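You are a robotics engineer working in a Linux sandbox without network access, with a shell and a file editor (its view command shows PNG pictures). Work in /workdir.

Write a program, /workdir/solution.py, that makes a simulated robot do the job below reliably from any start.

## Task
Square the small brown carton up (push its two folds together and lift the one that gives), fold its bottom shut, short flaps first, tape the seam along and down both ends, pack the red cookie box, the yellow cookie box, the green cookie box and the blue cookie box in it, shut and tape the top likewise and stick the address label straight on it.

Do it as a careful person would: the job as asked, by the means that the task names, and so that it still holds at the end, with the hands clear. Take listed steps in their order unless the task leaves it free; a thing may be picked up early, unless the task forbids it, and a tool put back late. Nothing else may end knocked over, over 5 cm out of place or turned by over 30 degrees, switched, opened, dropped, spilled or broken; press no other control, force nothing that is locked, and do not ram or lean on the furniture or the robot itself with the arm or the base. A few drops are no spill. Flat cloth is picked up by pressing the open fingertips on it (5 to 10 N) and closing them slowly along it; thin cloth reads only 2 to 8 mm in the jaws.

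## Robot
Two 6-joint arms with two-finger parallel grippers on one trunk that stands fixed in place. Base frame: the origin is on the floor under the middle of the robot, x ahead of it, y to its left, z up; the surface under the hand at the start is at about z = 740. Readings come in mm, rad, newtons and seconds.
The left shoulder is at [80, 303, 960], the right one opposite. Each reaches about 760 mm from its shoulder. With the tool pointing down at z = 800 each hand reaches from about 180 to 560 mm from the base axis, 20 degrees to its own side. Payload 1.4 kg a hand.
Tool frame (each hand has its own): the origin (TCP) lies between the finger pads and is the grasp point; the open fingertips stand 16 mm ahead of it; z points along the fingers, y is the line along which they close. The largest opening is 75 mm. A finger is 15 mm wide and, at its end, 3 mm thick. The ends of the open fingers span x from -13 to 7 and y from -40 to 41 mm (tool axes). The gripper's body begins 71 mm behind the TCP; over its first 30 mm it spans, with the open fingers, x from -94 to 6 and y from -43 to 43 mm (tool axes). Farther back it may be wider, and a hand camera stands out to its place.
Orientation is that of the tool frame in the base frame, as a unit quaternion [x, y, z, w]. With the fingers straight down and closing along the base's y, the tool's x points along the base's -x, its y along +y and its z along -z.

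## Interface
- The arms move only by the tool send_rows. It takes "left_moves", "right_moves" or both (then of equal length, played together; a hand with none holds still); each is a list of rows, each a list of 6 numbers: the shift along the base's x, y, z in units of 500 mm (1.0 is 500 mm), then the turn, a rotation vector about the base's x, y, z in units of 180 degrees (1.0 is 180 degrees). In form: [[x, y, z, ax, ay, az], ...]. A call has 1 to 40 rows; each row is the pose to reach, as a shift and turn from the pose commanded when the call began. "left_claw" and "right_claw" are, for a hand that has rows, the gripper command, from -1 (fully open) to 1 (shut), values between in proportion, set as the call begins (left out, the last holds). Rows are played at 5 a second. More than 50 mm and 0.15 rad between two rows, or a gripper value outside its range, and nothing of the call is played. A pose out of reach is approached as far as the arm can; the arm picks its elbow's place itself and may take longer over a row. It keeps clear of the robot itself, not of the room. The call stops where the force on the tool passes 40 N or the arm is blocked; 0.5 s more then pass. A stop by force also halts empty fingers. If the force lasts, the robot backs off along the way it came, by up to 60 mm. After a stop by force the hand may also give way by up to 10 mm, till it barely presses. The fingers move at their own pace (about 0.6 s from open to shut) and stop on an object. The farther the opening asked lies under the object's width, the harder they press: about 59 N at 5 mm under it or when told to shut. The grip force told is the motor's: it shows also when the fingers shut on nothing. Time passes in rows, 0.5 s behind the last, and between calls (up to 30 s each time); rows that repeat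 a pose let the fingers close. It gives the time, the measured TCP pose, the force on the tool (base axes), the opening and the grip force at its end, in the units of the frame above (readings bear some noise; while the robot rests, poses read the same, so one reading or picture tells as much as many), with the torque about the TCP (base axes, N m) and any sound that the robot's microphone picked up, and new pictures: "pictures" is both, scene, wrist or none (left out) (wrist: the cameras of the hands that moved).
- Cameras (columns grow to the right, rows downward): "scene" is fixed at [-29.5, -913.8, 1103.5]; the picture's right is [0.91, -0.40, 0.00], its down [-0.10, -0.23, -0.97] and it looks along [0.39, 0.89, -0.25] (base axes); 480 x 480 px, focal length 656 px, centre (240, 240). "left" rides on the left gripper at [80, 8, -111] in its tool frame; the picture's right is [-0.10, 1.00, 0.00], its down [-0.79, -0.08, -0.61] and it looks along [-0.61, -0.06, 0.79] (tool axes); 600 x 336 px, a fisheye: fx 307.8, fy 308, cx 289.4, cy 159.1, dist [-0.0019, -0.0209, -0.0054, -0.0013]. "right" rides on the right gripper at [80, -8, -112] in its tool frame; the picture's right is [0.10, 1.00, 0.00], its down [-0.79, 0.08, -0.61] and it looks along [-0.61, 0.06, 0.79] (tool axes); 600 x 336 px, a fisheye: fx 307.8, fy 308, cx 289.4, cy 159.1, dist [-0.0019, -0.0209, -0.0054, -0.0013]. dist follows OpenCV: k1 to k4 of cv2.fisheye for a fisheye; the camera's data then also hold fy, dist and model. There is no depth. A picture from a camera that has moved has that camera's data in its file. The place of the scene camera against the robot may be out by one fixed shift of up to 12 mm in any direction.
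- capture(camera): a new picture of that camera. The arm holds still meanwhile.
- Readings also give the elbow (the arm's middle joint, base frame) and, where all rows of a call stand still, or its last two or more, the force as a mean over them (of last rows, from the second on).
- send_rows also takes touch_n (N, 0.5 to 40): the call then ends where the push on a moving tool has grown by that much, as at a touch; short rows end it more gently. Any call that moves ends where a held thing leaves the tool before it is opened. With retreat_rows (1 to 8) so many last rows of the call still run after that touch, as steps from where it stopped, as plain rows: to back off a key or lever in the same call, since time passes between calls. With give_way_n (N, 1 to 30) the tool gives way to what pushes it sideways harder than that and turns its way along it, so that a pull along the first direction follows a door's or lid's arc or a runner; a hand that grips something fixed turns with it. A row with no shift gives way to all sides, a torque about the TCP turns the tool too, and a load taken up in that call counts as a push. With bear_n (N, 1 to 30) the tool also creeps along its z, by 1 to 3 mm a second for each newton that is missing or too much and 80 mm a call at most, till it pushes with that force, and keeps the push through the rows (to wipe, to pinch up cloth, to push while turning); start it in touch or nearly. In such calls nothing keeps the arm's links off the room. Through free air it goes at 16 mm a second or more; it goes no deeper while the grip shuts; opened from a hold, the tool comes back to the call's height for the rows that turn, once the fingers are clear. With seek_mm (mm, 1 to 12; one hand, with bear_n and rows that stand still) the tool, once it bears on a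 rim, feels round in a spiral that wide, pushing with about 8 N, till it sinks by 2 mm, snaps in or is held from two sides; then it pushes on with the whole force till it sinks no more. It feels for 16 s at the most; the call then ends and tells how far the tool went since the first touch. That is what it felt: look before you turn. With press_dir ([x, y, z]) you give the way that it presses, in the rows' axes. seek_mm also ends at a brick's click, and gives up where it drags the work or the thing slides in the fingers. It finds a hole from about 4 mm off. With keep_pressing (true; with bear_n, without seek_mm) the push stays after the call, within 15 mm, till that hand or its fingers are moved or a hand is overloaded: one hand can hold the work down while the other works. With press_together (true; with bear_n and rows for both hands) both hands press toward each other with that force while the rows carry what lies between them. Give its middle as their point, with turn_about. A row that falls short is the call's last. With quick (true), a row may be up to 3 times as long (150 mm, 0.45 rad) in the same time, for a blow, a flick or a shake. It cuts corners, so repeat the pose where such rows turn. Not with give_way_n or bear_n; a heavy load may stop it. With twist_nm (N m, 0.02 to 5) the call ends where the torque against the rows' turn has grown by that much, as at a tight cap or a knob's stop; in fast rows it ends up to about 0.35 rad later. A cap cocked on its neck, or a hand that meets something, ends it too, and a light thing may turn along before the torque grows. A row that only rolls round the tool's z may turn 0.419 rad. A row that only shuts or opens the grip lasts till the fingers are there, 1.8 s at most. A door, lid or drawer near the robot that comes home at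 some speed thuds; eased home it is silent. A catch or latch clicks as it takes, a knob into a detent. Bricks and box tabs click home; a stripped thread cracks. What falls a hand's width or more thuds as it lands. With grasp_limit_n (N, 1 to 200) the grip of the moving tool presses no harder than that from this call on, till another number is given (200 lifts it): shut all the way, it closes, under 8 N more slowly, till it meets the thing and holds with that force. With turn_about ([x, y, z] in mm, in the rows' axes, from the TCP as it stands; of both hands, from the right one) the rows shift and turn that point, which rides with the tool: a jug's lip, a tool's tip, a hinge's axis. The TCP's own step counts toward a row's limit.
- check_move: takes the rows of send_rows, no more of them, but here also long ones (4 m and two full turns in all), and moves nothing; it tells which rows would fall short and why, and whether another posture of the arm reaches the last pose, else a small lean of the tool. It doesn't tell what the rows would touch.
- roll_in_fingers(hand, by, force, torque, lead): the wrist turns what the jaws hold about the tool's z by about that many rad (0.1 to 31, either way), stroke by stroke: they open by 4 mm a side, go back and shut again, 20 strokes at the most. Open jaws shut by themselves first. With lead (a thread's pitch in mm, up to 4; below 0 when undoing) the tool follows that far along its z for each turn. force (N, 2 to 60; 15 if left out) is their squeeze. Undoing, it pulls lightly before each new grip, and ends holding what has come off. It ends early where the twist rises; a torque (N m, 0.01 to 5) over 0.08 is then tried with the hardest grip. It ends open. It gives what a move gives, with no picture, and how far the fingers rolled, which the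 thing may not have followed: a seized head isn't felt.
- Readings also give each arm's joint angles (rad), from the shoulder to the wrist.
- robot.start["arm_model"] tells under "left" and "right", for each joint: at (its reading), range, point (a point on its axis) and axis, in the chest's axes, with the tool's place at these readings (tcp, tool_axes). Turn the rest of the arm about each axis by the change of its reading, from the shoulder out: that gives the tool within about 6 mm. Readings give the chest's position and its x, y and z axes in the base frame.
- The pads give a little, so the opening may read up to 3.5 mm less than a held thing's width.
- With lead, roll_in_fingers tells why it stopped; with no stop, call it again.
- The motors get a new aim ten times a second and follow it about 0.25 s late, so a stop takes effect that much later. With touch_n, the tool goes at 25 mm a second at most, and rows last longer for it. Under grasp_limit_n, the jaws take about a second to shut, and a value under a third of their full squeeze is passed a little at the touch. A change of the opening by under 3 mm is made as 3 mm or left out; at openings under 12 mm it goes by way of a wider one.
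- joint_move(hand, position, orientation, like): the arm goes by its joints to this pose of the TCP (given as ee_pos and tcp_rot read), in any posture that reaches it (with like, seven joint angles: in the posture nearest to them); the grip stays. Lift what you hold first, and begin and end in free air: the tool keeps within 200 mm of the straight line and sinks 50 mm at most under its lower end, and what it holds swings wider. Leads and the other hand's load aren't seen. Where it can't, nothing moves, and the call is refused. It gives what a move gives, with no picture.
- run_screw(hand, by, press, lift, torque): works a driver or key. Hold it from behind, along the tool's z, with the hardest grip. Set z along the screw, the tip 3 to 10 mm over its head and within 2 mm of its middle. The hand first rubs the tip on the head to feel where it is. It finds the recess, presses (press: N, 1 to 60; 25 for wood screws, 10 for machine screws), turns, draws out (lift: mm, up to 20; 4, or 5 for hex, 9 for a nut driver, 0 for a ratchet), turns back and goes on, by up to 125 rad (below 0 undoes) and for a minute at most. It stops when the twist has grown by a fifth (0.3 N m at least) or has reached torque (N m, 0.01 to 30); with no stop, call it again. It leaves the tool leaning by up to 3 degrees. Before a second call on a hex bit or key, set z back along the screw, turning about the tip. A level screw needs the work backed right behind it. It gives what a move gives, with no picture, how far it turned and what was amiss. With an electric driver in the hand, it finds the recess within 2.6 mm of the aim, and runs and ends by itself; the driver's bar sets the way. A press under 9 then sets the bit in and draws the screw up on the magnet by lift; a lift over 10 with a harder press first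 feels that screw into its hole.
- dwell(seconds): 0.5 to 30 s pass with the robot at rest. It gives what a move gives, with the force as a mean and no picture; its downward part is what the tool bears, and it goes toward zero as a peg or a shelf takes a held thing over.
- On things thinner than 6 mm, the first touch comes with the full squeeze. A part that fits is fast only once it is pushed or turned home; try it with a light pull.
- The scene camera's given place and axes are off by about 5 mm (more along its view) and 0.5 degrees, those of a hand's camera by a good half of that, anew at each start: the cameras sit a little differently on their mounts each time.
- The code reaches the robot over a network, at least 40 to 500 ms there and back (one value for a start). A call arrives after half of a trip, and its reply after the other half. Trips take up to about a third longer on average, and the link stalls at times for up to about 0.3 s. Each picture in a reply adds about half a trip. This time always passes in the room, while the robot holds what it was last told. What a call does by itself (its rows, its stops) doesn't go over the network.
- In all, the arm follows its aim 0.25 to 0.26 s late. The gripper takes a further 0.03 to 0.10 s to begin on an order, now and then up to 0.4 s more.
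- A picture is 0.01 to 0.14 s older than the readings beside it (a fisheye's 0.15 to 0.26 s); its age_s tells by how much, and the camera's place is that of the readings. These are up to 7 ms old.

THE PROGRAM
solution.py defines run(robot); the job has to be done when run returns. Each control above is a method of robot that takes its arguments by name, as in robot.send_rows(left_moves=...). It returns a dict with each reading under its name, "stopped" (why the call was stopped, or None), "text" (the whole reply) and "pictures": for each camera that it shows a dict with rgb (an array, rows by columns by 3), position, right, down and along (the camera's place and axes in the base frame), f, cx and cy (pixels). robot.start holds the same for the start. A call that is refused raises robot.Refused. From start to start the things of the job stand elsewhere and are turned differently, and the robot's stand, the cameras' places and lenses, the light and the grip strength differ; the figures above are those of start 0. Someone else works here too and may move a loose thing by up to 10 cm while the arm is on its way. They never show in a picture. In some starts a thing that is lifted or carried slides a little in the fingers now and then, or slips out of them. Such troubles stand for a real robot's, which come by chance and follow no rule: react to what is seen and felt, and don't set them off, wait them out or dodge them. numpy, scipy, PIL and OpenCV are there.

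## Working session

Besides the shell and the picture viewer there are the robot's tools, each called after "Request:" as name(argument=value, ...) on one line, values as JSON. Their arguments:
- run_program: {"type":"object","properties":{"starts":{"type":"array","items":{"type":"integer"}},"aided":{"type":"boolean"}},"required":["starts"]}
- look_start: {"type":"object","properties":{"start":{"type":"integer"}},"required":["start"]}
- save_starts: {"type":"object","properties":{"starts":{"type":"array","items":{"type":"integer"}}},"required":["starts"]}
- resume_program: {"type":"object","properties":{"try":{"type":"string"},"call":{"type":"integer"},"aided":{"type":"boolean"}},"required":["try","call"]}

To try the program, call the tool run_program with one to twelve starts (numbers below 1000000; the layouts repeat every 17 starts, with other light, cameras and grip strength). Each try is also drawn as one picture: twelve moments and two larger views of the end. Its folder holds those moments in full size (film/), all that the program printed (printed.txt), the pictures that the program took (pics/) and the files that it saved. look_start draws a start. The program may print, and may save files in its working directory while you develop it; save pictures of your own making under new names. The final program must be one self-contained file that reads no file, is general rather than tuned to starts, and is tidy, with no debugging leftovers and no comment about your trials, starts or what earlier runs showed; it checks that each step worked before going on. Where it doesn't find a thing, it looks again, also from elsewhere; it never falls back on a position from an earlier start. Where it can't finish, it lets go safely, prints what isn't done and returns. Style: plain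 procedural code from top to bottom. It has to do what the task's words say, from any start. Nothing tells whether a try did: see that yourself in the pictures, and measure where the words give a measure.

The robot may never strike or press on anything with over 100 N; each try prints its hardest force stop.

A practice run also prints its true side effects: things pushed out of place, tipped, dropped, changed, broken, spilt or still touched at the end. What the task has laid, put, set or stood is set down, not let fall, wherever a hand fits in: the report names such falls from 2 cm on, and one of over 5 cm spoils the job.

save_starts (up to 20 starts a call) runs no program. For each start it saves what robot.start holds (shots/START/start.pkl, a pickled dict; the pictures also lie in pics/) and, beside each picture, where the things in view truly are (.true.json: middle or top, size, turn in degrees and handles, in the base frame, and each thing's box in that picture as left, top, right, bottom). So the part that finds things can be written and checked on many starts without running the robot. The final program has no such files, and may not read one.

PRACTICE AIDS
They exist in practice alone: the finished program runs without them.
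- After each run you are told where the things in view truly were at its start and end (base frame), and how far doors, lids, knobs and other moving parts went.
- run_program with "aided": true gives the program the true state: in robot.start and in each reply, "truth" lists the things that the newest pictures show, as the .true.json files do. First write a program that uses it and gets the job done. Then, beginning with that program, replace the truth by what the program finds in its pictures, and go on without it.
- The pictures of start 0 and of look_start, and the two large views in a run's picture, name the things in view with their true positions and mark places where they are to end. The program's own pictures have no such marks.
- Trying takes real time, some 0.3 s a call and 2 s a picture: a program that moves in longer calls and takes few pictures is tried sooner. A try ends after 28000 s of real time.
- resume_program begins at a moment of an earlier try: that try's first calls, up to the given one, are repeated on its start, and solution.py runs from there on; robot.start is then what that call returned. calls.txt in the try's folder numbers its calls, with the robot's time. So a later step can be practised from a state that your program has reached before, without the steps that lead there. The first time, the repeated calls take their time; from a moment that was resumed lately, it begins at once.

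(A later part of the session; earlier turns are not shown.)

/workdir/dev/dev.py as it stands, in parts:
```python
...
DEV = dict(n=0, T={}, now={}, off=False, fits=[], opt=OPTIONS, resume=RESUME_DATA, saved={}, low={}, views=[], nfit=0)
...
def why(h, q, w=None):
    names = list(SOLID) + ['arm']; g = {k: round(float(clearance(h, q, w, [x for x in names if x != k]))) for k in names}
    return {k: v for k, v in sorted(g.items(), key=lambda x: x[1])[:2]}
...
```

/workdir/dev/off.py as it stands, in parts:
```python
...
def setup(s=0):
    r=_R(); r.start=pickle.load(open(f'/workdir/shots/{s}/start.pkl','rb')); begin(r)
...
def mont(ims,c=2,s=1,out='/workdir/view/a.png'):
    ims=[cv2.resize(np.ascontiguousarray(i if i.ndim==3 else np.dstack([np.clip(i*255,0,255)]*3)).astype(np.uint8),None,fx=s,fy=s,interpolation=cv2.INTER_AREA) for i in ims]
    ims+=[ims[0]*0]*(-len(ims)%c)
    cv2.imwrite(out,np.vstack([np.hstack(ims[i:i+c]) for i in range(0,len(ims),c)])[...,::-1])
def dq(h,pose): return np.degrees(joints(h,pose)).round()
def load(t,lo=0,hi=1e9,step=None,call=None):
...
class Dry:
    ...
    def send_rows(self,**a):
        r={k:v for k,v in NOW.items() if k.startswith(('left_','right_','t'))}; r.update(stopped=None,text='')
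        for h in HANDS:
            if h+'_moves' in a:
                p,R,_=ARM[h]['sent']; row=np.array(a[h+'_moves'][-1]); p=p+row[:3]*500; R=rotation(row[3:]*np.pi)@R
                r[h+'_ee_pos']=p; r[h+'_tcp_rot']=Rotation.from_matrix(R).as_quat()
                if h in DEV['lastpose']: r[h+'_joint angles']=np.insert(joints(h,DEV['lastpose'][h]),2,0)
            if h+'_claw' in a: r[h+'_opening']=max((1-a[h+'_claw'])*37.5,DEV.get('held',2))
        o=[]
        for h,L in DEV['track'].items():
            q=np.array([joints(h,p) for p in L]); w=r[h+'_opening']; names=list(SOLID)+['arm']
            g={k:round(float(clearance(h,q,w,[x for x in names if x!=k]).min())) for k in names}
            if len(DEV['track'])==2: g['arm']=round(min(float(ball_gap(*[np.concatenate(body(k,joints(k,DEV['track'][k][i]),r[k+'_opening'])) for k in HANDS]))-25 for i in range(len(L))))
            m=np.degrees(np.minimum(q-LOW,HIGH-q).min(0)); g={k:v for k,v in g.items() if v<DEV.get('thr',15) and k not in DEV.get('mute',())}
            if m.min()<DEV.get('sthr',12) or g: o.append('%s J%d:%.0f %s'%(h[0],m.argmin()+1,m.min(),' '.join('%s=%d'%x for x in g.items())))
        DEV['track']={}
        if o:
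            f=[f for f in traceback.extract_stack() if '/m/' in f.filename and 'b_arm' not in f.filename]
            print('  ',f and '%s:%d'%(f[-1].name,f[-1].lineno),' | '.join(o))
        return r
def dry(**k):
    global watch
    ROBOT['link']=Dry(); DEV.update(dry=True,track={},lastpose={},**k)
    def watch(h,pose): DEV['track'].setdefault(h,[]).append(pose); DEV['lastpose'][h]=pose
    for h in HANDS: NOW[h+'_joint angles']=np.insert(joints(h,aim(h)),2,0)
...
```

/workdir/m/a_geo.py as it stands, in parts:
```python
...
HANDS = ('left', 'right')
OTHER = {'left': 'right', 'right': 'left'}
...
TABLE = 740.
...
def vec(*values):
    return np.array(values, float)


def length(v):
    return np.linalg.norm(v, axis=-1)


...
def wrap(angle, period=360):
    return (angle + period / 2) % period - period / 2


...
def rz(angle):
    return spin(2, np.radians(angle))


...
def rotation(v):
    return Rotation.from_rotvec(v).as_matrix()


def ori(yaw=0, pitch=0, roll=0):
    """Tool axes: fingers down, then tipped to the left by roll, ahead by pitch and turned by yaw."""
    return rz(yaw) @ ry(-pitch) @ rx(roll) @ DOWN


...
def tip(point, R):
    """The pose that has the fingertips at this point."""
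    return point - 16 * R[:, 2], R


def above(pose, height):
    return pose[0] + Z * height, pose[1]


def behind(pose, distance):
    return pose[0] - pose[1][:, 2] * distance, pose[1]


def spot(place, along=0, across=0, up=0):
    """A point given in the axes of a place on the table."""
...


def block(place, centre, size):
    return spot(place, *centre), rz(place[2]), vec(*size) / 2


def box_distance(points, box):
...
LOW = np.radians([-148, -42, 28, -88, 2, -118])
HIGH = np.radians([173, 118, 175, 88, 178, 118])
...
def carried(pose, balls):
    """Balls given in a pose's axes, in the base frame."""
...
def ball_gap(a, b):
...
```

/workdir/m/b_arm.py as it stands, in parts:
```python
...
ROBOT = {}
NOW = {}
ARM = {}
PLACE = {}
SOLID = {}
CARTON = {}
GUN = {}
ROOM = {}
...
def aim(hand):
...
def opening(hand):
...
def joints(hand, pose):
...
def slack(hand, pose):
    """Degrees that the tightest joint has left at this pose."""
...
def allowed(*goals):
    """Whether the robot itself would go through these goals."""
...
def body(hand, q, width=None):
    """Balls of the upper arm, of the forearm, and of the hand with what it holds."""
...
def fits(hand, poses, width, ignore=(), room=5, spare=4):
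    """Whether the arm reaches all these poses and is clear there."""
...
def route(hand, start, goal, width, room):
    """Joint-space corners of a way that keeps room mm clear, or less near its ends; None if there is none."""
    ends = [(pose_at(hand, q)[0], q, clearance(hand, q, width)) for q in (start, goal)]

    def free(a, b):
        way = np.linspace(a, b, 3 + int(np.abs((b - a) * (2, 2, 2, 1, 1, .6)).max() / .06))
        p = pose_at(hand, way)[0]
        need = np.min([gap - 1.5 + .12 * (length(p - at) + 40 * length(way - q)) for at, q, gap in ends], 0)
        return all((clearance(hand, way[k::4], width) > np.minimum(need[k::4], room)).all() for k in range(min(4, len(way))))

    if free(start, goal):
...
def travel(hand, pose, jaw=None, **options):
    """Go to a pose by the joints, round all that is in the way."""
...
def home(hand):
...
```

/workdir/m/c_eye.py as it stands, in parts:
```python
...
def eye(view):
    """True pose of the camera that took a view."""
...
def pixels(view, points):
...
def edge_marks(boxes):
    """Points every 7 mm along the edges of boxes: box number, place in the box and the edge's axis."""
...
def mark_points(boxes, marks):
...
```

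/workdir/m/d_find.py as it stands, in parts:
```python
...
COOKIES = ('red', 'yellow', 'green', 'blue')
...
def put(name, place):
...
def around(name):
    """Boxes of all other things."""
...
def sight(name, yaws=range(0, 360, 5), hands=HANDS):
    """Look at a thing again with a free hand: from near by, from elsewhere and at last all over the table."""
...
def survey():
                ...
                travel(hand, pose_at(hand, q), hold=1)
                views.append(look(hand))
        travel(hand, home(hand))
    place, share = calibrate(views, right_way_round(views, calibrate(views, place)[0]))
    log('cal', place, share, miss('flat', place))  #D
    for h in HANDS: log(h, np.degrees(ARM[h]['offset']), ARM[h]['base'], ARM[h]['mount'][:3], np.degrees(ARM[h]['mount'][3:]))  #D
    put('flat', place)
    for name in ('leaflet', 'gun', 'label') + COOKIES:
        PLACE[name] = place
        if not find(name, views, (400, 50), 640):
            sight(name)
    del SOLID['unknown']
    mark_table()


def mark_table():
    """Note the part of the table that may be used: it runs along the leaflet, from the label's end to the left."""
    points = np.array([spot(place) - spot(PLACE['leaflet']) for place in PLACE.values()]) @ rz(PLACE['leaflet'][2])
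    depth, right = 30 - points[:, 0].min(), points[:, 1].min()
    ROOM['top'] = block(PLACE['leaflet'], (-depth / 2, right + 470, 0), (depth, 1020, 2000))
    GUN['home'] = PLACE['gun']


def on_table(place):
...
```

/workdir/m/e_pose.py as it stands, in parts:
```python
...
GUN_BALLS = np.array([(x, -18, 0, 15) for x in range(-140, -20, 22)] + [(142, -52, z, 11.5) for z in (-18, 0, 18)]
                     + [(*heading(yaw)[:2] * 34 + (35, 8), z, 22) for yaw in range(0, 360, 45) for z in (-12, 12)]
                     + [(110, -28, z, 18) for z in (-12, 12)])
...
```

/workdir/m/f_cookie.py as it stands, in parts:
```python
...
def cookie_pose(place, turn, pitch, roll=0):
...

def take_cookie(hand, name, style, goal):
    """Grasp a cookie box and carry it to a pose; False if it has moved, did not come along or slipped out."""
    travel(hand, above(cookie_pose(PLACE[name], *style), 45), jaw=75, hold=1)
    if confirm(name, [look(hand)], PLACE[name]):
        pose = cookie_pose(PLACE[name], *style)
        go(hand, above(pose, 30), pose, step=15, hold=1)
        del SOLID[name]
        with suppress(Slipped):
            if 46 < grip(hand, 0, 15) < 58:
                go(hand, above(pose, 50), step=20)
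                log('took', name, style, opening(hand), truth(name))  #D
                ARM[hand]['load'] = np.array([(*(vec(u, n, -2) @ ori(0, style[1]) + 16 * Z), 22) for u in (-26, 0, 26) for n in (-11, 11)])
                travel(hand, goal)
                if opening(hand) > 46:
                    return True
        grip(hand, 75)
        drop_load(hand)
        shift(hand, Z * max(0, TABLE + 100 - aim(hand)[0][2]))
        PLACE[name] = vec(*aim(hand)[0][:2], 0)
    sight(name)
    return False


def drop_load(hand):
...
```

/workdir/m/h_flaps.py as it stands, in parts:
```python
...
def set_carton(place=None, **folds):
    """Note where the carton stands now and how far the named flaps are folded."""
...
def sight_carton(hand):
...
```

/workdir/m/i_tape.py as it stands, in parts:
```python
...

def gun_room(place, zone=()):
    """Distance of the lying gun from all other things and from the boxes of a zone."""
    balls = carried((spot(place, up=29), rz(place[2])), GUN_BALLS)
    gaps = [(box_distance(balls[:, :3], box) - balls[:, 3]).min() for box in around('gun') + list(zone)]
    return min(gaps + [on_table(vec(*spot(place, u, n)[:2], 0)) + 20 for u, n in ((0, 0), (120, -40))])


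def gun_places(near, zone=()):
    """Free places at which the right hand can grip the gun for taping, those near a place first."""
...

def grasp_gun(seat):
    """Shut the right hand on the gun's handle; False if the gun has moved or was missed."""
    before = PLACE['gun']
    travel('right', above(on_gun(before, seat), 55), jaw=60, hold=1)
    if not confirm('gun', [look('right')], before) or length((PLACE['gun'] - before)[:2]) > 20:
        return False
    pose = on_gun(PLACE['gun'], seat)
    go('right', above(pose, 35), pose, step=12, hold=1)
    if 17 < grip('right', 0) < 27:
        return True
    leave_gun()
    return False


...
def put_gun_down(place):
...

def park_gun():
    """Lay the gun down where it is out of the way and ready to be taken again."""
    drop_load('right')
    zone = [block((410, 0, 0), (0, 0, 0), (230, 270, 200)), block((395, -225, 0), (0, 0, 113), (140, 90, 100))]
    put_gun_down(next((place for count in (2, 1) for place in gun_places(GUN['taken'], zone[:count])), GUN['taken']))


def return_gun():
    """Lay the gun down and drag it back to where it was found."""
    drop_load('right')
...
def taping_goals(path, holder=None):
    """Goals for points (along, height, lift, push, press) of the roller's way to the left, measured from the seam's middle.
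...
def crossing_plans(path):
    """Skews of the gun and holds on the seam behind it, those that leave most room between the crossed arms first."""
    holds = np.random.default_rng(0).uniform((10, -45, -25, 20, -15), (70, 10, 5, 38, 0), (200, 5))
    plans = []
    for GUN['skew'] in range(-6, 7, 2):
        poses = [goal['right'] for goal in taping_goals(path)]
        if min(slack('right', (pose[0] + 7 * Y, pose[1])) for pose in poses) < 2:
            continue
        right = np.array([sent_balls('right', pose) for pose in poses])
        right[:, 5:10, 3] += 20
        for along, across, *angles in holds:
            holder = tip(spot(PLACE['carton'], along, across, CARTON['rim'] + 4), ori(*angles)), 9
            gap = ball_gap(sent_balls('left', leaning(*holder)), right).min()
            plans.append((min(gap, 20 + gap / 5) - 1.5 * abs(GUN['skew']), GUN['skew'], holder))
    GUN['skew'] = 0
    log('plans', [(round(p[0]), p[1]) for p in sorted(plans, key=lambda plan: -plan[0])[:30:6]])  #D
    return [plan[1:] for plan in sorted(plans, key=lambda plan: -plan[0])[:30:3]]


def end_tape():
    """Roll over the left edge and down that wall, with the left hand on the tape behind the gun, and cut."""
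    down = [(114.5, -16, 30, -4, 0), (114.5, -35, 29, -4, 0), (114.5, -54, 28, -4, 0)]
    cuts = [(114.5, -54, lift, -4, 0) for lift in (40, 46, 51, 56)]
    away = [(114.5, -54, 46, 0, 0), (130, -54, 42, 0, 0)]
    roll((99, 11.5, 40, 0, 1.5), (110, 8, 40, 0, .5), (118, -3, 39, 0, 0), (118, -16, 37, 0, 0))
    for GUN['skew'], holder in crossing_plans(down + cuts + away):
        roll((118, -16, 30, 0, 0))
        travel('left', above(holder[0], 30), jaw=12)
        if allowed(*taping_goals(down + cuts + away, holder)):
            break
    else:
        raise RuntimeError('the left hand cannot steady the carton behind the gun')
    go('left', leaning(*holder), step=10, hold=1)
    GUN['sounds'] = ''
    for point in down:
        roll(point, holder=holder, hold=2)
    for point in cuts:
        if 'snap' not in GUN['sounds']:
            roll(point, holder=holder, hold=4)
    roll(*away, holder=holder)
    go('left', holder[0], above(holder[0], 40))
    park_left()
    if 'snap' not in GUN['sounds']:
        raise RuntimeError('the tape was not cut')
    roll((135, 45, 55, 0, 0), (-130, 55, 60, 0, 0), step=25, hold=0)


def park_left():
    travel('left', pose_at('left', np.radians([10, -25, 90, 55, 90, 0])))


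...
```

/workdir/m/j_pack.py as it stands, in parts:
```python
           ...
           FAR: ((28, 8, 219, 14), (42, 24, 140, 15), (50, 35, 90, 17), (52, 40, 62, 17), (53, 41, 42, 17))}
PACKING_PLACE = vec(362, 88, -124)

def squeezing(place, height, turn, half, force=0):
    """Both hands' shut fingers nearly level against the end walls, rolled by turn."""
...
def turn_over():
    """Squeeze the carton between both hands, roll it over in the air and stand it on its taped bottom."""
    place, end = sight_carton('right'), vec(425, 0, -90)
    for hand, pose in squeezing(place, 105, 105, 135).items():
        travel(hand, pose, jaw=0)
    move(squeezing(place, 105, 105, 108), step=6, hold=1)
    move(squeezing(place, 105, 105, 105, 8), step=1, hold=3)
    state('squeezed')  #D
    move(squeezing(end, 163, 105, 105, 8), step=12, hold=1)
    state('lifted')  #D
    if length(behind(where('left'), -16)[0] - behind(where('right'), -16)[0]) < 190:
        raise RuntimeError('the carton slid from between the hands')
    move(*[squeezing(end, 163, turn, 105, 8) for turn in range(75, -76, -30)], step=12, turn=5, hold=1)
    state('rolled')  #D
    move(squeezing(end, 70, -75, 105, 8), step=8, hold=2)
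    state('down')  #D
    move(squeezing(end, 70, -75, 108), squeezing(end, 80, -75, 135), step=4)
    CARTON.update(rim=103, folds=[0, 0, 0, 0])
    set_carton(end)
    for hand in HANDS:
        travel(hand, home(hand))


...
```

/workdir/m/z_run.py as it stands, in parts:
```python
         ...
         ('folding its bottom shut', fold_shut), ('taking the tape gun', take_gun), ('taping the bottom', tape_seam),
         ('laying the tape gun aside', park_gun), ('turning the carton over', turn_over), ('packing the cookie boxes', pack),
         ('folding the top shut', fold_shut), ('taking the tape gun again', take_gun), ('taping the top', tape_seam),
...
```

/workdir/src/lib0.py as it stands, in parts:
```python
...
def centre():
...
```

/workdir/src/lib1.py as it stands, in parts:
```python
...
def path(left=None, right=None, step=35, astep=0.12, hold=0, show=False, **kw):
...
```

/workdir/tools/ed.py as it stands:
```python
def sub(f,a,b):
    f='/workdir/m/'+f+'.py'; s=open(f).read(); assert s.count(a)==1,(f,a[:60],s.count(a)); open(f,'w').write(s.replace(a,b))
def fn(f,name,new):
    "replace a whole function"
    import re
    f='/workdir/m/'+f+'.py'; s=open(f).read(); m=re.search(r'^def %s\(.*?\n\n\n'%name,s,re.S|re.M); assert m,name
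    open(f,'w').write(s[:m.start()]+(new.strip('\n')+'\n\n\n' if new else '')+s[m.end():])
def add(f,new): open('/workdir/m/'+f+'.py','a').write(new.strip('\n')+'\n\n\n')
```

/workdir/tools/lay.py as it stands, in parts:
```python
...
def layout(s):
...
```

```bash
cd /workdir && tools/end 119_start3 119_start7 && sed -n '246,253p' runs/119_start3/calls.txt | cut -c1-200; cat > /tmp/a.py <<'E'
exec(open('/workdir/dev/off.py').read())
load('119_start3',1e9,call=247); dry(thr=40)
for h in HANDS: NOW[h+'_opening']=75
print(PLACE['carton'],CARTON,[ (h,aim(h)[0],dq(h,aim(h))) for h in HANDS])
place=PLACE['carton']
for hand, pose in squeezing(place, 105, 105, 135).items():
    tr=[]
    w0=watch
    def watch(h,p): tr.append(p); w0(h,p)
    travel(hand, pose, jaw=0); watch=w0
    if hand=='right':
        for p in tr[::2]: print(behind(p,-16)[0],dq(hand,p),why(hand,joints(hand,p),0))
E
tools/o
```

```text
246 525.2 s send_rows
247 525.4 s capture
248 529.4 s send_rows
249 532.1 s send_rows
250 534.0 s send_rows
251 536.1 s send_rows
252 538.3 s send_rows
[414.3 -19.3 -93.9] {'angle': np.float64(86.59428924846694), 'rim': 175, 'folds': [90, 90, 90, 90]} [('left', array([ 345. ,  248.6, 1209.3]), array([ 10., -25.,  90.,  55.,  90.,  -0.])), (
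   [] l J5:12 carton=29
   [] r J5:10 label=21 carton=-3 gun=0
[374.6 -67.7 986.1] [ 15.  -1. 120.  31.  52.  95.] {'carton': 63, 'gun': 176}
[403.3 -75.8 956.3] [ 10.   8. 123.  16.  43.  86.] {'carton': 33, 'gun': 131}
[419.9 -93.  924.5] [  5.  18. 125.   1.  34.  77.] {'carton': 1, 'gun': 91}
[ 423.5 -116.   892. ] [  0.  27. 128. -14.  26.  68.] {'carton': 0, 'gun': 50}
[ 414.2 -141.4  860.2] [ -5.  36. 131. -28.  17.  58.] {'gun': 15, 'carton': 16}
```

View /workdir/view/a.png

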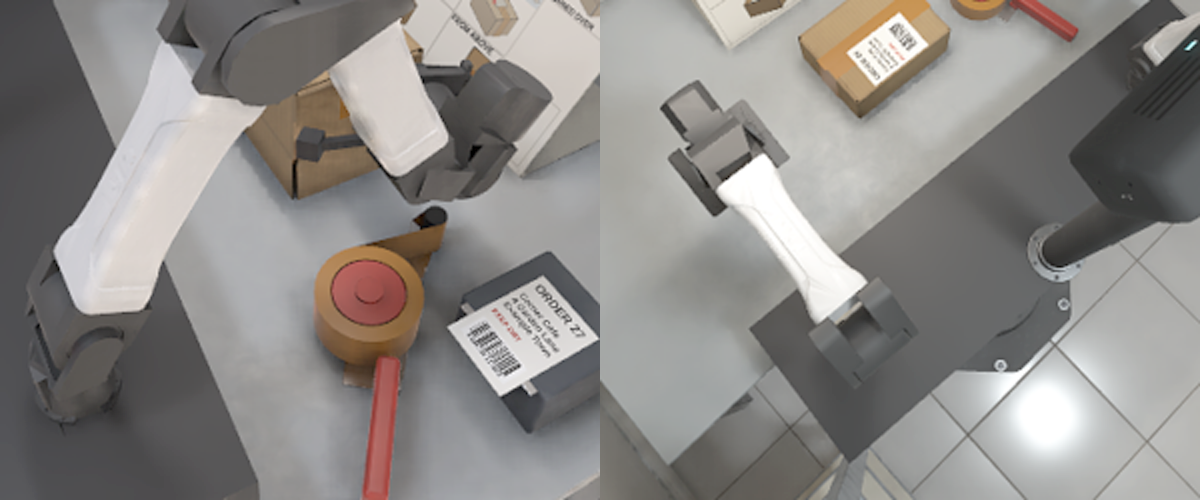

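```bash
cd /workdir && cat m/g_open.py; cat tools/lay.py | head -30; cat > /tmp/a.py <<'E'
import sys; sys.path.insert(0,'/workdir/tools')
from lay import layout
for s in range(17):
    T=layout(s)
    def f(k): 
        t=T.get(k); return '%d,%d,%d'%(*t['centre'][:2],t['yaw']) if t else '?'
    print(s,*[f(k) for k in ('small brown carton','red tape gun','address label','carton leaflet','red cookie box','yellow cookie box','green cookie box','blue cookie box')],sep=' | ')
E
tools/o
```

```text
# ---------------------------------------------------------------- squaring the carton up

def work_x():
    """How far ahead the carton is worked on: as far as the leaflet leaves room."""
    edge = np.array([vec(125, y, TABLE) for y in range(-180, 260, 40)])
    return max([x for x in range(380, 421, 5) if box_distance(edge + X * x, SOLID['leaflet'][0]).min() > 22] + [375])


def anchor_pose(place, push=0, back=0, slant=35, height=1):
    """The left fingers on or just over the table, against the fold that stays down."""
    point = spot(place, -179 - back, 0, height)
    force = push * (heading(place[2]) - .2 * Z * (height < 2))
    return pushing('left', tip(point, ori(place[2] + 90, 8, -slant)), (point, force))


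def lifter_pose(place, angle, push=0, press=0, back=0):
    """The right fingers round the fold that gives, with the short wall raised by this angle."""
    sin, cos = np.sin(np.radians(angle)), np.cos(np.radians(angle))
    point = spot(place, 25 + 150 * cos + max(-2, (3 - 11 * cos) / max(sin, .3)) + back, 0, max(150 * sin - 5, 1))
    R = ori(place[2] + 90, np.interp(angle, (10, 50), (8, 12)), 30)
    return pushing('right', tip(point + 14 * R[:, 1], R), (point, -heading(place[2]) * push - Z * press))


def slide_flat(goal):
    """One stroke toward the goal, with the fingertips of both hands pressed on the flat carton."""
    start = PLACE['flat']
    turn = np.clip(wrap(goal[2] - start[2]), -50, 50)

    def point(hand, s, height):
        return spot((*(start + (goal - start) * s)[:2], turn * (s - .5)), np.interp(start[0], (260, 400), (55, -15)),
                    95 * SIDE[hand], height)

    def poses(s, height, press=0, pull=0):
        both = {}
        for hand in HANDS:
            at = point(hand, s, height)
            R = ori(turn * (s - .5), np.interp(at[0], (300, 500), (-5, 35)), -10 * SIDE[hand])
            both[hand] = pushing(hand, tip(at, R), (at, pull * unit(point(hand, s + .01, height) - at) - press * Z))
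        return both

    for hand in HANDS:
        travel(hand, poses(0, 45)[hand], jaw=0)
    move(poses(0, 12, 6), step=12, hold=1)
    move(*[poses(s, 12, 6, 3) for s in np.linspace(0, 1, 6)], step=12, turn=4, hold=2)
    state('slid')  #D
    move(poses(1, 12, 4), poses(1, 70))
    put('flat', (*goal[:2], start[2] + turn))


def opening_place():
    """A place for the flat carton at which the right hand is clear of the tape gun."""
    places = [vec(work_x(), y, -90) for y in range(0, 121, 10)]
    ignore = COOKIES + ('flat', 'table', 'arm')
    return next((place for place in places if fits('right', [lifter_pose(place, 0, back=25)], 28, ignore, 6)), places[-1])


def lay_flat_straight():
    """Clear the cookie boxes away and slide the flat carton to where both hands get at its folds."""
    goal = opening_place()
    make_room([block((410, 0, 0), (0, 0, 0), (280, 520, 100)), block(goal, (0, 0, 0), (360, 260, 100)),
               block(goal, (-220, 15, 0), (100, 130, 100))])
    for _ in range(8):
        place = sight('flat', PLACE['flat'][2] + np.arange(-60, 61, 4))
        if length((place - goal)[:2] * (1.5, 1)) < 18 and abs(wrap(place[2] - goal[2])) < 6:
            return
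        slide_flat(goal)
    raise RuntimeError('the flat carton could not be laid straight')


def lying_carton(x):
    """Boxes of the open tube; x is the place of the flat carton and the angle of its short walls."""
    lean = heading(x[2]) * np.cos(np.radians(x[3])) + Z * np.sin(np.radians(x[3]))
    ends = [(spot(x, u, 0, 3) + 75 * lean, rz(x[2]) @ ry(-x[3]), vec(75, 122, 1.5)) for u in (-176.5, 26.5)]
    return ends + [(spot(x, -75, 0, z) + up * lean, rz(x[2]), vec(100, 125, 1.5)) for z, up in ((1.5, 0), (4.5, 150))]


def crack_open(slant, most):
    """Push the folds together and lift the one that gives; where the carton stays shut, lay it down again."""
    place = PLACE['flat']

    def poses(angle, push=0, press=0, back=0):
        return {'left': anchor_pose(place, push, back, slant), 'right': lifter_pose(place, angle, push, press, back)}

    for hand, width in zip(HANDS, (0, 28)):
        travel(hand, above(poses(0, back=15)[hand], 35), jaw=width)
    move(poses(0, back=15), poses(0, 3, 1), poses(0, 9, 2), step=6, hold=1)
    for angle, push, press in ((7, 9, 0), (7, 15, 0), (7, most, 0), (14, 15, 1), (22, 9, 1.5), (35, 7, 2), (48, 5, 2.5)):
        move(poses(angle, push, press), step=6, hold=1)
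        state((angle, push))  #D
    lag = [where(hand)[0] - aim(hand)[0] for hand in HANDS]
    if (lag[1] - lag[0]) @ heading(place[2]) < 15:
        return True
    move(poses(25, 5), poses(0, 2), poses(0, back=15), step=10)
    move({hand: above(aim(hand), 60) for hand in HANDS})
    return False


def square_up():
    """Open the flat carton and bend it past square, so that it stays a tube."""
    for slant, most in ((35, 19), (42, 22), (35, 24), (48, 24), (38, 26)):
        lay_flat_straight()
        if crack_open(slant, most):
            break
    else:
        raise RuntimeError('the flat carton did not give')
    start, end = PLACE['flat'], vec(work_x(), -20, -90)
    for share, height, angle, push, press in ((0, 3, 65, 4, 3), (.1, 6, 80, 3, 3), (1, 7, 85, 2.5, 3), (1, 7, 96, 2.5, 8)):
        place = start + (end - start) * share
        move({'left': anchor_pose(place, push + share, height=height), 'right': lifter_pose(place, angle, push, press)}, step=10, hold=1)
        state(angle)  #D
    go('left', above(anchor_pose(place, back=50), 70), above(anchor_pose(place, back=90), 170))
    go('right', *[lifter_pose(place, angle, 1, press) for angle, press in ((108, 7), (120, 6), (130, 6), (139, 6))], step=10, hold=14)
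    state(139)  #D
    go('right', *[lifter_pose(place, angle) for angle in (135, 120, 105, 92)], above(lifter_pose(place, 88, back=40), 30), step=10)
    state('off')  #D
    SOLID['flat'] = lying_carton((*place, 85))
    views = look_from('right', spot(place, -60, -60, 80), vec(-190, -150, 230))
    x, share = max((fit(views, 'brown', lying_carton, (*spot(place, -slid)[:2], place[2], angle), vec(10, 10, 5, 10), lambda x: around('flat'))
                    for slid in (0, 20, 40) for angle in (84, 72)), key=lambda found: found[1])
    log('tube', x, share, miss('flat', x))  #D
    PLACE['flat'], SOLID['flat'] = x[:3], lying_carton(x)
    CARTON['angle'] = x[3]
    if share < SURE or x[3] < 65:
        raise RuntimeError('the carton did not stay open')


def stand_on_its_top():
    """Take the tube by its upper bottom flap, swing it upright in the air and set it down bottom up."""
    place, angle = PLACE['flat'], np.radians(CARTON['angle'])
    start = spot(place, 150 * np.cos(angle) - 45, -98, 5 + 150 * np.sin(angle))
    tipped = start + heading(place[2] + 90) * 70 + Z * 85
    CARTON.update(rim=175, folds=[0, 0, 0, 0])
    goal = vec(388, -15, -90)
    end = hinge_of(goal, FAR, -30)

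    def pose(point, lean=57, share=0):
        return pinch('right', point + (end - tipped) * (share, share, 0), (place[2] + 90) * (1 - share), lean, 38, 0)

    travel('right', behind(pose(start + 4 * Z), 58), jaw=70)
    go('right', pose(start + 4 * Z), step=15, hold=1)
    go('right', pose(start + 20 * Z + 8 * X), pose(tipped), jaw=13, step=15)
    if not .4 < grip('right', 0) < 10:
        raise RuntimeError('the fingers missed the flap')
    state('pinched')  #D
    del SOLID['flat']
    go('right', *[pose(tipped + Z * up, lean, share) for up, lean, share in ((30, 57, 0), (55, 38, .3), (50, 20, .7), (18, 4, 1))],
       step=20, turn=5, hold=1)
    state('turned')  #D
    go('right', pinch('right', end, 0, 0, 38, 44), step=8, hold=1)
    state('down')  #D
    shift('right', Z * (where('right')[0] - aim('right')[0] - 6))
    set_carton(goal)


import glob,json,pickle
def layout(s):
    T={}
    for f in glob.glob(f'/workdir/shots/{s}/**/*.true.json',recursive=True):
        for t in json.load(open(f))['things']: T[t['name']]=t
    return T
if __name__=='__main__':
  for s in range(17):
    T=layout(s); o='%2d '%s
    for k,n in (('small brown carton','C'),('red tape gun','gun'),('address label','lab'),('red cookie box','r'),('yellow cookie box','y'),('green cookie box','g'),('blue cookie box','b')):
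        t=T.get(k); o+=' %s %s'%(n,'(%d,%d,%d)'%(*t['centre'][:2],t['yaw']) if t else '-')
    print(o)
0 | 350,84,-99 | ? | 371,-434,-90 | ? | 305,311,-77 | 413,425,-144 | 437,292,-54 | 534,454,179
1 | 412,87,-90 | 418,-269,10 | 493,-393,-90 | ? | 355,397,170 | 361,302,106 | 568,343,70 | 588,241,-162
2 | ? | 501,62,53 | 701,141,-42 | 567,513,-45 | -13,564,147 | 354,467,-42 | 190,652,44 | 161,486,8
3 | 326,75,-86 | ? | 442,-398,-86 | ? | 322,368,-81 | 338,258,-169 | 434,375,-44 | 499,221,-153
4 | 456,30,-101 | 425,-311,6 | 447,-472,-91 | ? | 437,376,-102 | 543,223,1 | 688,219,95 | 632,-95,-161
5 | 377,119,-64 | 371,-275,11 | 606,-375,-100 | ? | 331,358,132 | 512,396,-14 | 354,485,62 | 575,224,159
6 | 434,146,-87 | 401,-223,18 | 523,-371,-87 | ? | 251,297,-131 | 368,337,-101 | 305,485,66 | 510,350,-75
7 | 285,96,-95 | 357,-254,12 | 501,-419,-78 | ? | 230,405,-48 | 247,292,-172 | 467,402,163 | 483,228,123
8 | ? | 464,-268,-1 | 549,-397,-99 | ? | 408,445,2 | 539,376,101 | 653,314,-131 | 600,201,-85
9 | 252,149,-69 | 422,-230,8 | 517,-407,-87 | ? | 446,135,-79 | 372,458,85 | 231,376,103 | 443,349,-116
10 | 260,84,-86 | 339,-252,4 | 465,-407,-97 | ? | 291,331,-126 | 413,270,12 | 478,423,8 | 320,503,-155
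11 | 397,79,-77 | 476,-254,0 | 426,-418,-104 | ? | 505,313,-27 | 397,313,-122 | 615,229,-90 | 529,465,-179
12 | ? | 539,-241,15 | 574,-381,-87 | ? | 352,433,-135 | 339,313,-168 | 564,278,126 | 532,473,-77
13 | 306,25,-93 | 298,-331,7 | 369,-458,-93 | ? | 293,355,-42 | 232,238,28 | 424,297,36 | 438,177,68
14 | 303,102,-80 | ? | 485,-397,-76 | ? | 392,401,-68 | 355,281,131 | 587,376,-38 | 521,235,35
15 | ? | 486,-257,15 | 573,-374,-85 | ? | 353,408,174 | 440,176,9 | 467,403,161 | 617,220,152
16 | ? | ? | 550,-449,-94 | ? | 495,415,-148 | 644,333,-137 | 387,268,102 | 680,-14,97
```

```bash
cd /workdir && nproc && for s in $(seq 0 16); do f=$(grep -l "leaflet" runs/*_start$s/log.txt 2>/dev/null | tail -1); [ -n "$f" ] && echo "$s $(grep -hE '^#[0-9]+ (cal|leaflet|gun) ' $f | head -3 | sed -E 's/^#[0-9]+ //; s/\] .*/]/' | tr '\n' ' ')"; done; cat > /tmp/a.py <<'E'
exec(open('/workdir/dev/off.py').read())
load('119_start1',1e9,call=190); dry()
for h in HANDS: NOW[h+'_opening']=60
place=PLACE['gun']; G=list(gun_places(place)); print(place,len(G))
for goal in G[:8]:
    step = vec(*(goal - place)[:2], wrap(goal[2] - place[2])); way = [place + step * s for s in np.linspace(0, 1, 10)]
    print(goal,[round(gun_room(p)) for p in way])
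E
tools/o
```

```text
2
0 cal [335.6 9.6 260.5] leaflet [644. 86. 0.] gun [442.1 -260. 20.3] 
1 cal [409.5 11.7 269.3] leaflet [756. -2. 5.] gun [416.6 -268.2 10.6] 
3 cal [328.6 1.4 273.6] leaflet [672. 10. 5.] gun [358.4 -277.5 15.1] 
4 cal [440.2 -44.7 258.6] leaflet [812. -130. 5.] gun [425.1 -311.5 6.2] 
5 cal [407.5 51.3 295.7] leaflet [752. 158. 5.] gun [372. -273.7 12.3] 
6 cal [435.1 70.2 272.6] leaflet [696. 162. 10.] gun [399.8 -222.5 18.8] 
7 cal [276. 21.9 265. ] leaflet [672. -30. 5.] gun [356.2 -251.2 12.9] 
8 cal [390.6 98.8 96.2] leaflet [800. -38. 5.] gun [464.2 -266.4 0.2] 
9 cal [275.5 77. 290.7] leaflet [704. 126. 0.] gun [421.4 -230.4 9.8] 
10 cal [263.7 8.8 274.1] leaflet [628. -14. 10.] gun [339.2 -251. 4.8] 
13 cal [298.9 -49.1 267.4] leaflet [636. -74. 0.] gun [298.6 -329.6 8.4] 
16 cal [455.4 9.1 265.4] leaflet [840. -70. 0.] gun [485.1 -318.6 7.4] 
[ 418.1 -267.2   10.2] 0
```

```bash
cd /workdir && cat > dev/sim.py <<'E'
# kinematic dry run: python3 dev/sim.py LAYOUTS SEEDS [first step] ; reports planning failures and brushes with foreign things
import os; os.environ['OMP_NUM_THREADS']=os.environ['OPENBLAS_NUM_THREADS']='1'
exec(open('/workdir/dev/off.py').read())
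sys.path.insert(0,'/workdir/tools'); from lay import layout
K={0:((336,10,260),(644,86,0),(442,-260,20)),1:((410,12,269),(756,-2,5),0),3:((329,1,274),(672,10,5),(358,-278,15)),4:((440,-45,259),(812,-130,5),0),5:((408,51,296),(752,158,5),0),
6:((435,70,273),(696,162,10),0),7:((276,22,265),(672,-30,5),0),8:((391,99,96),(800,-38,5),0),9:((276,77,291),(704,126,0),0),10:((264,9,274),(628,-14,10),0),13:((299,-49,267),(636,-74,0),0),
16:((455,9,265),(840,-70,0),(485,-319,7)),11:(0,(750,0,0),0),12:((440,30,270),(790,0,5),0),14:(0,(680,0,5),(380,-250,10)),15:((420,0,178),(780,0,5),0),2:((230,250,315),(567,513,45),0)}
if os.path.exists('/workdir/dev/K.py'): exec(open('/workdir/dev/K.py').read())
OUT=[]; dice=None
def world(s,seed):
    global dice
    dice=np.random.default_rng(s*1000+seed); setup(); T=layout(s); f,l,g=K[s]
    def t(k,d=0): return (*T[k]['centre'][:2],T[k]['yaw']+d)
    P=dict(flat=f or (*spot(t('small brown carton'),75)[:2],t('small brown carton')[2]),leaflet=l,gun=g or t('red tape gun'),label=t('address label',90),**{c:t(c+' cookie box') for c in COOKIES})
    base=dice.normal(0,15,2)*(seed>0)
    for k,p in P.items(): put(k,vec(*p)+(*base,0))
    for k in P if seed else ():
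        p=PLACE[k]
        def gap():
            pts=mark_points(SOLID[k],edge_marks(SOLID[k]))[0]; return min(box_distance(pts,b).min() for b in around(k) if b is not SOLID['trunk'][0])
        g0=gap()
        for _ in range(30):
            put(k,p+dice.normal(0,1,3)*((25,25,60) if k in COOKIES else (10,30,2) if k=='leaflet' else (15,15,5)))
            if gap()>=min(12,g0) and g0>0: break
        else: put(k,p)
    SOLID['wall']=[block((0,0,0),(0,800*s,500),(3000,400,1000)) for s in (1,-1)]
    mark_table()
    for h in HANDS: ARM[h].update(aim=home(h)+(0,),sent=home(h)+(0,))
def stack(): return [f.name for f in traceback.extract_stack() if '/m/' in f.filename]
OWN=dict(take_cookie=COOKIES,rearrange=COOKIES,draw_nearer=COOKIES,grasp_gun=('gun',),drag_gun=('gun',),leave_gun=('gun',),take_gun=('gun',),put_gun_down=('gun',),peel_label=('label',))
class Sim:
    def check_move(self,**a): DEV['track']={}; return dict(stopped=None,text='')
    def send_rows(self,**a):
        st=stack(); r={k:v for k,v in NOW.items() if k.startswith(('left_','right_','t'))}; r.update(stopped=None,text='',heard='rip snap'); r.pop('truth',0)
        for h in HANDS:
            if h+'_moves' in a:
                p,R,_=ARM[h]['sent']; row=np.array(a[h+'_moves'][-1]); p=p+row[:3]*500; R=rotation(row[3:]*np.pi)@R
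                r[h+'_ee_pos']=p; r[h+'_tcp_rot']=Rotation.from_matrix(R).as_quat()
                if h in DEV['track']: r[h+'_joint angles']=np.insert(joints(h,DEV['track'][h][-1]),2,0)
            if h+'_claw' in a: r[h+'_opening']=max((1-a[h+'_claw'])*37.5,54 if 'take_cookie' in st else 22 if 'grasp_gun' in st else 2)
        for h,L in DEV['track'].items():
            q=np.array([joints(h,p) for p in L]); w=r[h+'_opening']; names=list(SOLID)+['arm']; free='travel' in st
            own=() if free else ('flat','carton','table')+sum((OWN.get(f,()) for f in st),())
            g={k:round(float(clearance(h,q,w,[x for x in names if x!=k]).min())) for k in SOLID if k not in own}
            g={k:v for k,v in g.items() if v<THR}; m=np.degrees(np.minimum(q-LOW,HIGH-q).min(0))
            if len(g)>4: g={'self':min(g.values())}
            if m.min()<0: g['J%d'%(m.argmin()+1)]=round(m.min())
            if g: OUT.append('%s%s %s %s'%([f for f in st if f not in('go','move','ask','travel','shift','grip')][-1],'*'*free,h[0],','.join('%s=%d'%x for x in g.items())))
        DEV['track']={}
        return r
THR=int(os.environ.get('THR',2)); VERB=os.environ.get('V')
def watch(h,pose): DEV['track'].setdefault(h,[]).append(pose)
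def log(*a):
    if VERB and a[0] not in('   r','!','?') or a[0] in('NO WAY','REACH'): OUT.append(' '.join(map(fmt,a)))
def look(hand): return {'hand':hand}
def confirm(name,views,place): put(name,place[:3]+dice.normal(0,1,3)*(2,2,.7)); return True
def find(name,views,*a): return confirm(name,views,PLACE[name])
def fit(views,colour,shape,start,*a): return vec(*start),1
def locate(views,pattern,centre,*a): return vec(*centre[:2],0),1
def share_of(*a,**k): return 1
_fold=fold_shut
def fold_shut():
    _fold(); set_carton(PLACE['carton']+dice.normal(0,1,3)*(2,2,1))
STEPS=[(n,fold_shut if f is _fold else f) for n,f in STEPS]
if os.path.exists('/workdir/dev/stubs.py'): exec(open('/workdir/dev/stubs.py').read())
def one(a):
    OUT.clear(); world(*a); ROBOT['link']=Sim(); DEV.update(dry=True,track={},n=0); t=time.time()
    for h in HANDS: NOW[h+'_joint angles']=np.insert(joints(h,aim(h)),2,0)
    try:
        for k,(_,f) in list(enumerate(STEPS))[1:int(os.environ.get('STOP',99))]: f()
        res='ok'
    except RuntimeError as e: res='FAIL %d %s %s'%(k,e,[f.name for f in traceback.extract_tb(e.__traceback__)][2:4])
    return '%d.%d %s n%d %.0fs | %s'%(*a,res,DEV['n'],time.time()-t,('\n   ' if VERB else '; ').join(dict.fromkeys(OUT)))
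if __name__=='__main__':
    import multiprocessing as mp
    with mp.Pool(2) as p:
        for r in p.imap(one,[(s,k) for s in eval(sys.argv[1]) for k in eval(sys.argv[2])]): print(r if VERB else r[:330],flush=True)
E
cat > /tmp/e.py <<'E'
exec(open('tools/ed.py').read())
fn('b_arm','clearance','''
def gaps(hand, q, width=None, ignore=()):
    """Distances of the arm from itself and from each thing that is known, for one set of joint angles or many."""
    upper, fore, tool = body(hand, q, width)
    balls = np.concatenate([fore, tool], -2)
    found = [ball_gap(tool, upper)]
    if 'arm' not in ignore:
        other = np.concatenate(body(OTHER[hand], joints(OTHER[hand], aim(OTHER[hand]))))
        found.append(ball_gap(np.concatenate([upper, balls], -2), other) - 25)
    for name in sorted(set(SOLID) - set(ignore)):
        found.append(np.min([box_distance(balls[..., :3], box) - balls[..., 3] for box in SOLID[name]], (0, -1)))
    return np.stack(found, -1)


def clearance(hand, q, width=None, ignore=()):
    return gaps(hand, q, width, ignore).min(-1)
''')
sub('b_arm',"q, clearance(hand, q, width)) for q in (start, goal)]","q, gaps(hand, q, width)) for q in (start, goal)]")
sub('b_arm',"gap - 1.5 + .12 * (length(p - at) + 40 * length(way - q)) for at","gap - 1.5 + .12 * (length(p - at) + 40 * length(way - q))[:, None] for at")
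sub('b_arm',"all((clearance(hand, way[k::4], width) >","all((gaps(hand, way[k::4], width) >")
E
python3 /tmp/e.py; time python3 dev/sim.py "[0,1,3,4,5,6,7,8,9,10,11,12,13,14,15,16]" "[0]"
```

```text
0.0 FAIL 6 a pose lies out of the left arm's reach ['end_tape', 'travel'] n128 7s | REACH left [193.9 391.1 1494.3] [-158.3 -22.6 72.4 -101.7 26.5 -131.5]
1.0 FAIL 5 the tape gun could not be taken [] n112 4s | 
3.0 FAIL 5 the tape gun could not be taken [] n121 5s | 
4.0 ok n341 16s | 
5.0 ok n333 16s | turn_over r gun=-4; turn_over r gun=-6
6.0 FAIL 6 a pose lies out of the left arm's reach ['end_tape', 'travel'] n138 7s | REACH left [195.6 390.3 1493.2] [-158. -22.9 72.7 -101.8 26.3 -131.6]
7.0 ok n324 16s | turn_over r gun=1
8.0 ok n332 17s | put_gun_down* r label=1; put_gun_down r label=1; turn_over r gun=-3; take_gun r label=0
9.0 ok n324 17s | turn_over r gun=1
10.0 FAIL 6 a pose lies out of the left arm's reach ['end_tape', 'travel'] n137 7s | REACH left [197.7 301.9 1387.9] [-171.7 -8.7 51. -134.9 82.3 -179.4]
11.0 ok n334 16s | 
12.0 ok n326 17s | take_cookie l J3=-1; turn_over* r gun=1; turn_over r gun=-4; turn_over r gun=-6
13.0 ok n335 19s | 
14.0 FAIL 6 the left arm finds no free way ['end_tape', 'travel'] n146 9s | NO WAY left [363.2 -48.2 963. ] {'arm': 25, 'table': 134} {'arm': 5, 'carton': 23}
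15.0 FAIL 11 the tape gun could not be taken [] n270 15s | turn_over* r gun=0; turn_over r gun=1; turn_over r gun=-8
16.0 FAIL 1 the blue cookie box could not be moved to a good place ['make_room', 'rearrange'] n9 0s | 
real	1m38.537s
user	3m1.896s
sys	0m5.277s
```

```bash
cd /workdir && cat > /tmp/a.py <<'E'
exec(open('/workdir/dev/off.py').read())
ims=[]
for t in ('119_start1','119_start3','119_start4','119_start5','119_start6','119_start7'):
    V=load(t,0,64,step=1)
    xs=np.arange(900,-50,-4.); ys=np.arange(850,-750,-4.)
    G=np.stack(np.meshgrid(xs,ys,[TABLE],indexing='ij'),-1)[:,:,0]
    acc=0;W=1e-9
    for v in V:
        at=pixels(v,G).astype(np.float32); ray=eye(v)[0]-G; w=(300**2*ray[...,2]/length(ray)**3)**6*cv2.remap(v['open'],at,None,1)
        acc=acc+cv2.remap(v['rgb'],at,None,1)*w[...,None]; W=W+w[...,None]
    im=np.ascontiguousarray((acc/W).astype(np.uint8))
    for x in (100,200,300): cv2.line(im,(0,(900-x)//4),(400,(900-x)//4),(0,255,255),1)
    ims.append(im)
mont(ims,3)
E
tools/o
```

```text
(no output)
```

View /workdir/view/a.png

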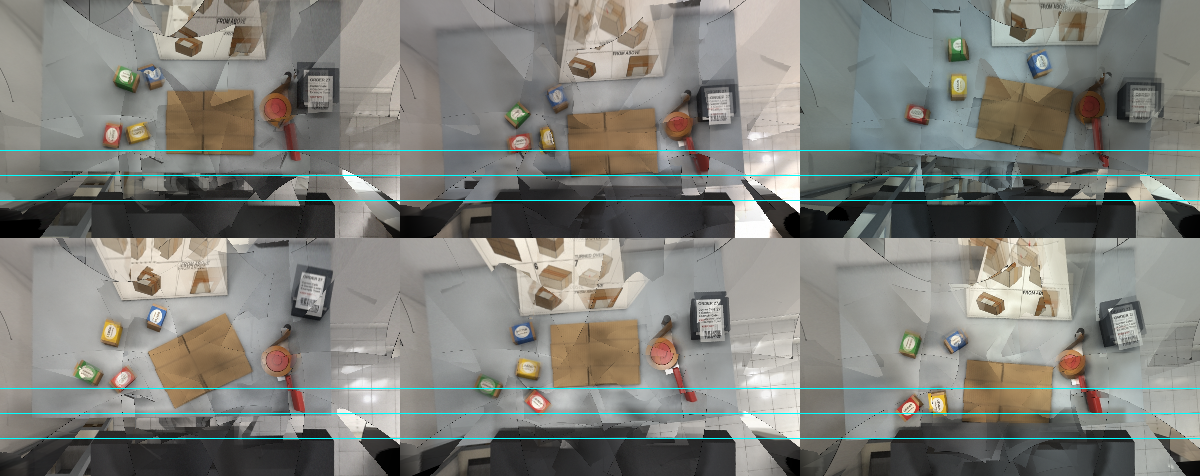

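```bash
cd /workdir && cat > /tmp/e.py <<'E'
exec(open('tools/ed.py').read())
fn('d_find','mark_table','''
def mark_table():
    """Note the part of the table that may be used: it runs along the leaflet and reaches as far as the things lie."""
    boxes = [box for name in PLACE for box in SOLID[name]]
    near, right, _ = ((mark_points(boxes, edge_marks(boxes))[0] - spot(PLACE['leaflet'])) @ rz(PLACE['leaflet'][2])).min(0)
    ROOM['top'] = block(PLACE['leaflet'], (near / 2, right + 520, 0), (-near, 1040, 2000))
    GUN['home'] = PLACE['gun']
''')
sub('d_find',"""        PLACE[name] = place
        if not find(name, views, (400, 50), 640):
            sight(name)
""","""        PLACE[name] = place
        yaws = PLACE['leaflet'][2] + np.arange(-85, 86, 5) if name == 'label' else range(0, 360, 5)
        if not find(name, views, (400, 50), 640, yaws):
            sight(name, yaws)
""")
sub('i_tape',"""    plans = []
    for GUN['skew']""","""    holds = [tip(spot(PLACE['carton'], along, across, CARTON['rim'] + 4), ori(*angles)) for along, across, *angles in holds]
    holders = [(pose, 9) for pose in holds if min(slack('left', pose), slack('left', above(pose, 30))) > 3]
    plans = []
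    for GUN['skew']""")
sub('i_tape',"""        for along, across, *angles in holds:
            holder = tip(spot(PLACE['carton'], along, across, CARTON['rim'] + 4), ori(*angles)), 9
""","""        for holder in holders:
""")
sub('i_tape',"""        travel('left', above(holder[0], 30), jaw=12)
        if allowed(*taping_goals(down + cuts + away, holder)):
            break
""","""        if route('left', joints('left', aim('left')), joints('left', above(holder[0], 30)), opening('left'), 12):
            travel('left', above(holder[0], 30))
            if allowed(*taping_goals(down + cuts + away, holder)):
                break
""")
sub('i_tape',"np.radians([10, -25, 90, 55, 90, 0])))","np.radians([10, -25, 90, 55, 90, 0])), jaw=12)")
fn('i_tape','gun_room','''
def gun_room(place, zone=()):
    """Distance of the lying gun from all other things and from the boxes of a zone."""
    balls = carried((spot(place, up=29), rz(place[2])), GUN_BALLS)
    found = [(box_distance(balls[:, :3], box) - balls[:, 3]).min() for box in around('gun') + list(zone)]
    return min(found + [on_table(vec(*spot(place, u, n)[:2], 0)) + 20 for u, n in ((-20, 0), (120, -40))])
''')
E
python3 /tmp/e.py; cat > /tmp/a.py <<'E'
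exec(open('/workdir/dev/off.py').read())
load('119_start3',1e9,call=247)
for turn,h,half,P in ((105,105,135,(414,-19,-90)),(105,105,105,(414,-19,-90)),(45,163,105,(425,0,-90)),(0,163,105,(425,0,-90)),(-75,70,105,(425,0,-90)),(-75,80,135,(425,0,-90))):
    pose=squeezing(vec(*P),h,turn,half)['right']; B=np.concatenate(body('right',joints('right',pose),0)); low=B[B[:,2]-B[:,3]<TABLE+72]
    print(turn,h,half,len(low),len(low) and ((low[:,:3]-low[:,3:]).min(0),(low[:,:3]+low[:,3:]).max(0)))
E
tools/o
```

```text
105 105 135 4 (array([ 402.2, -281.5,  797.9]), array([ 487.4, -229.7,  837.4]))
105 105 105 4 (array([ 402.2, -251.5,  797.9]), array([ 487.4, -199.7,  837.4]))
45 163 105 0 0
0 163 105 0 0
-75 70 105 17 (array([ 304. , -285.3,  785.8]), array([ 502.4, -102.1,  835.6]))
-75 80 135 5 (array([ 329.2, -315.3,  795.8]), array([ 502.4, -187.9,  845.6]))
```

```bash
cd /workdir && cat > /tmp/e.py <<'E'
exec(open('tools/ed.py').read())
fn('i_tape','gun_room','''
def lying_gun(place):
    return carried((spot(place, up=29), rz(place[2])), GUN_BALLS)


def gun_room(place, zone=()):
    """Distance of the lying gun from all other things, from the boxes of a zone and from the table's edge."""
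    balls = lying_gun(place)
    found = [(box_distance(balls[:, :3], box) - balls[:, 3]).min() for box in around('gun') + list(zone)]
    return min(found + [on_table(vec(*spot(place, u, n)[:2], 0)) + 20 for u, n in ((-20, 0), (120, -40))])
''')
fn('i_tape','park_gun','''
def park_gun():
    """Lay the gun down clear of where the carton is turned over, ready to be taken again."""
    drop_load('right')
    poses = [squeezing(TURNING_PLACE, *point)['right'] for point in ((105, 105, 140), (70, -75, 105), (80, -75, 135))]
    hand = np.concatenate([body('right', joints('right', pose), 0)[2] for pose in poses])
    put_gun_down(max(gun_places(GUN['taken'], [block((410, 0, 0), (0, 0, 0), (230, 270, 200))]), default=GUN['taken'],
                     key=lambda place: min(ball_gap(hand, lying_gun(place)), 15) + min(gun_room(place), 40) / 4))
''')
sub('j_pack',"PACKING_PLACE = vec(362, 88, -124)","TURNING_PLACE = vec(425, 0, -90)\nPACKING_PLACE = vec(362, 88, -124)")
sub('j_pack',"sight_carton('right'), vec(425, 0, -90)","sight_carton('right'), TURNING_PLACE")
sub('f_cookie',"""    if confirm(name, [look(hand)], PLACE[name]):
        pose = cookie_pose(PLACE[name], *style)
""","""    if confirm(name, [look(hand)], PLACE[name]):
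        pose = cookie_pose(PLACE[name], *style)
        if not fits(hand, [pose], 75, (name, 'arm'), 0, 0):
            return False
""")
E
python3 /tmp/e.py; cat > /tmp/a.py <<'E'
exec(open('/workdir/dev/off.py').read())
for pitch in (30,40,45,50,60,70):
    o=[]
    for z in (22,38):
      o.append(max(d for d in range(400,800,5) if slack('left',tip(vec(60+d,300,TABLE+z),ori(0,pitch)))>6))
      o.append(max([0]+[d for d in range(400,800,5) if slack('left',tip(vec(60+d,300,TABLE+z),ori(0,pitch)@rz(90)))>6]))
    print(pitch,o)
E
tools/o
```

```text
30 [615, 650, 610, 650]
40 [655, 690, 655, 690]
45 [675, 705, 675, 705]
50 [695, 720, 695, 720]
60 [725, 740, 725, 745]
70 [745, 755, 750, 755]
```

```bash
cd /workdir && cat > /tmp/a.py <<'E'
exec(open('/workdir/dev/off.py').read())
for mis in (0,15,25):
  for maxroll in (0,16,32):
    o=[]
    for yaw in (-90,-72,-45,0,45,72,90):
        o.append(max([0]+[d for d in range(500,800,10) if any(slack('right',cookie_pose(vec(60+d,-300,yaw),t+m,p,r))>4 and clearance('right',joints('right',cookie_pose(vec(60+d,-300,yaw),t+m,p,r)),75,('arm',))>3 for t in (0,180) for m in {-mis,mis} for p in (30,40,50,60) for r in {-maxroll,0,maxroll})]))
    print(mis,maxroll,o)
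E
tools/o
```

```text
0 0 [510, 560, 640, 690, 640, 560, 510]
0 16 [590, 640, 690, 690, 690, 640, 590]
0 32 [660, 700, 720, 690, 720, 700, 660]
15 0 [550, 610, 670, 690, 670, 610, 550]
15 16 [630, 670, 700, 700, 700, 670, 630]
15 32 [690, 710, 710, 690, 710, 710, 690]
25 0 [580, 640, 680, 680, 680, 640, 580]
25 16 [660, 690, 700, 700, 700, 690, 660]
25 32 [710, 720, 700, 710, 700, 720, 710]
```

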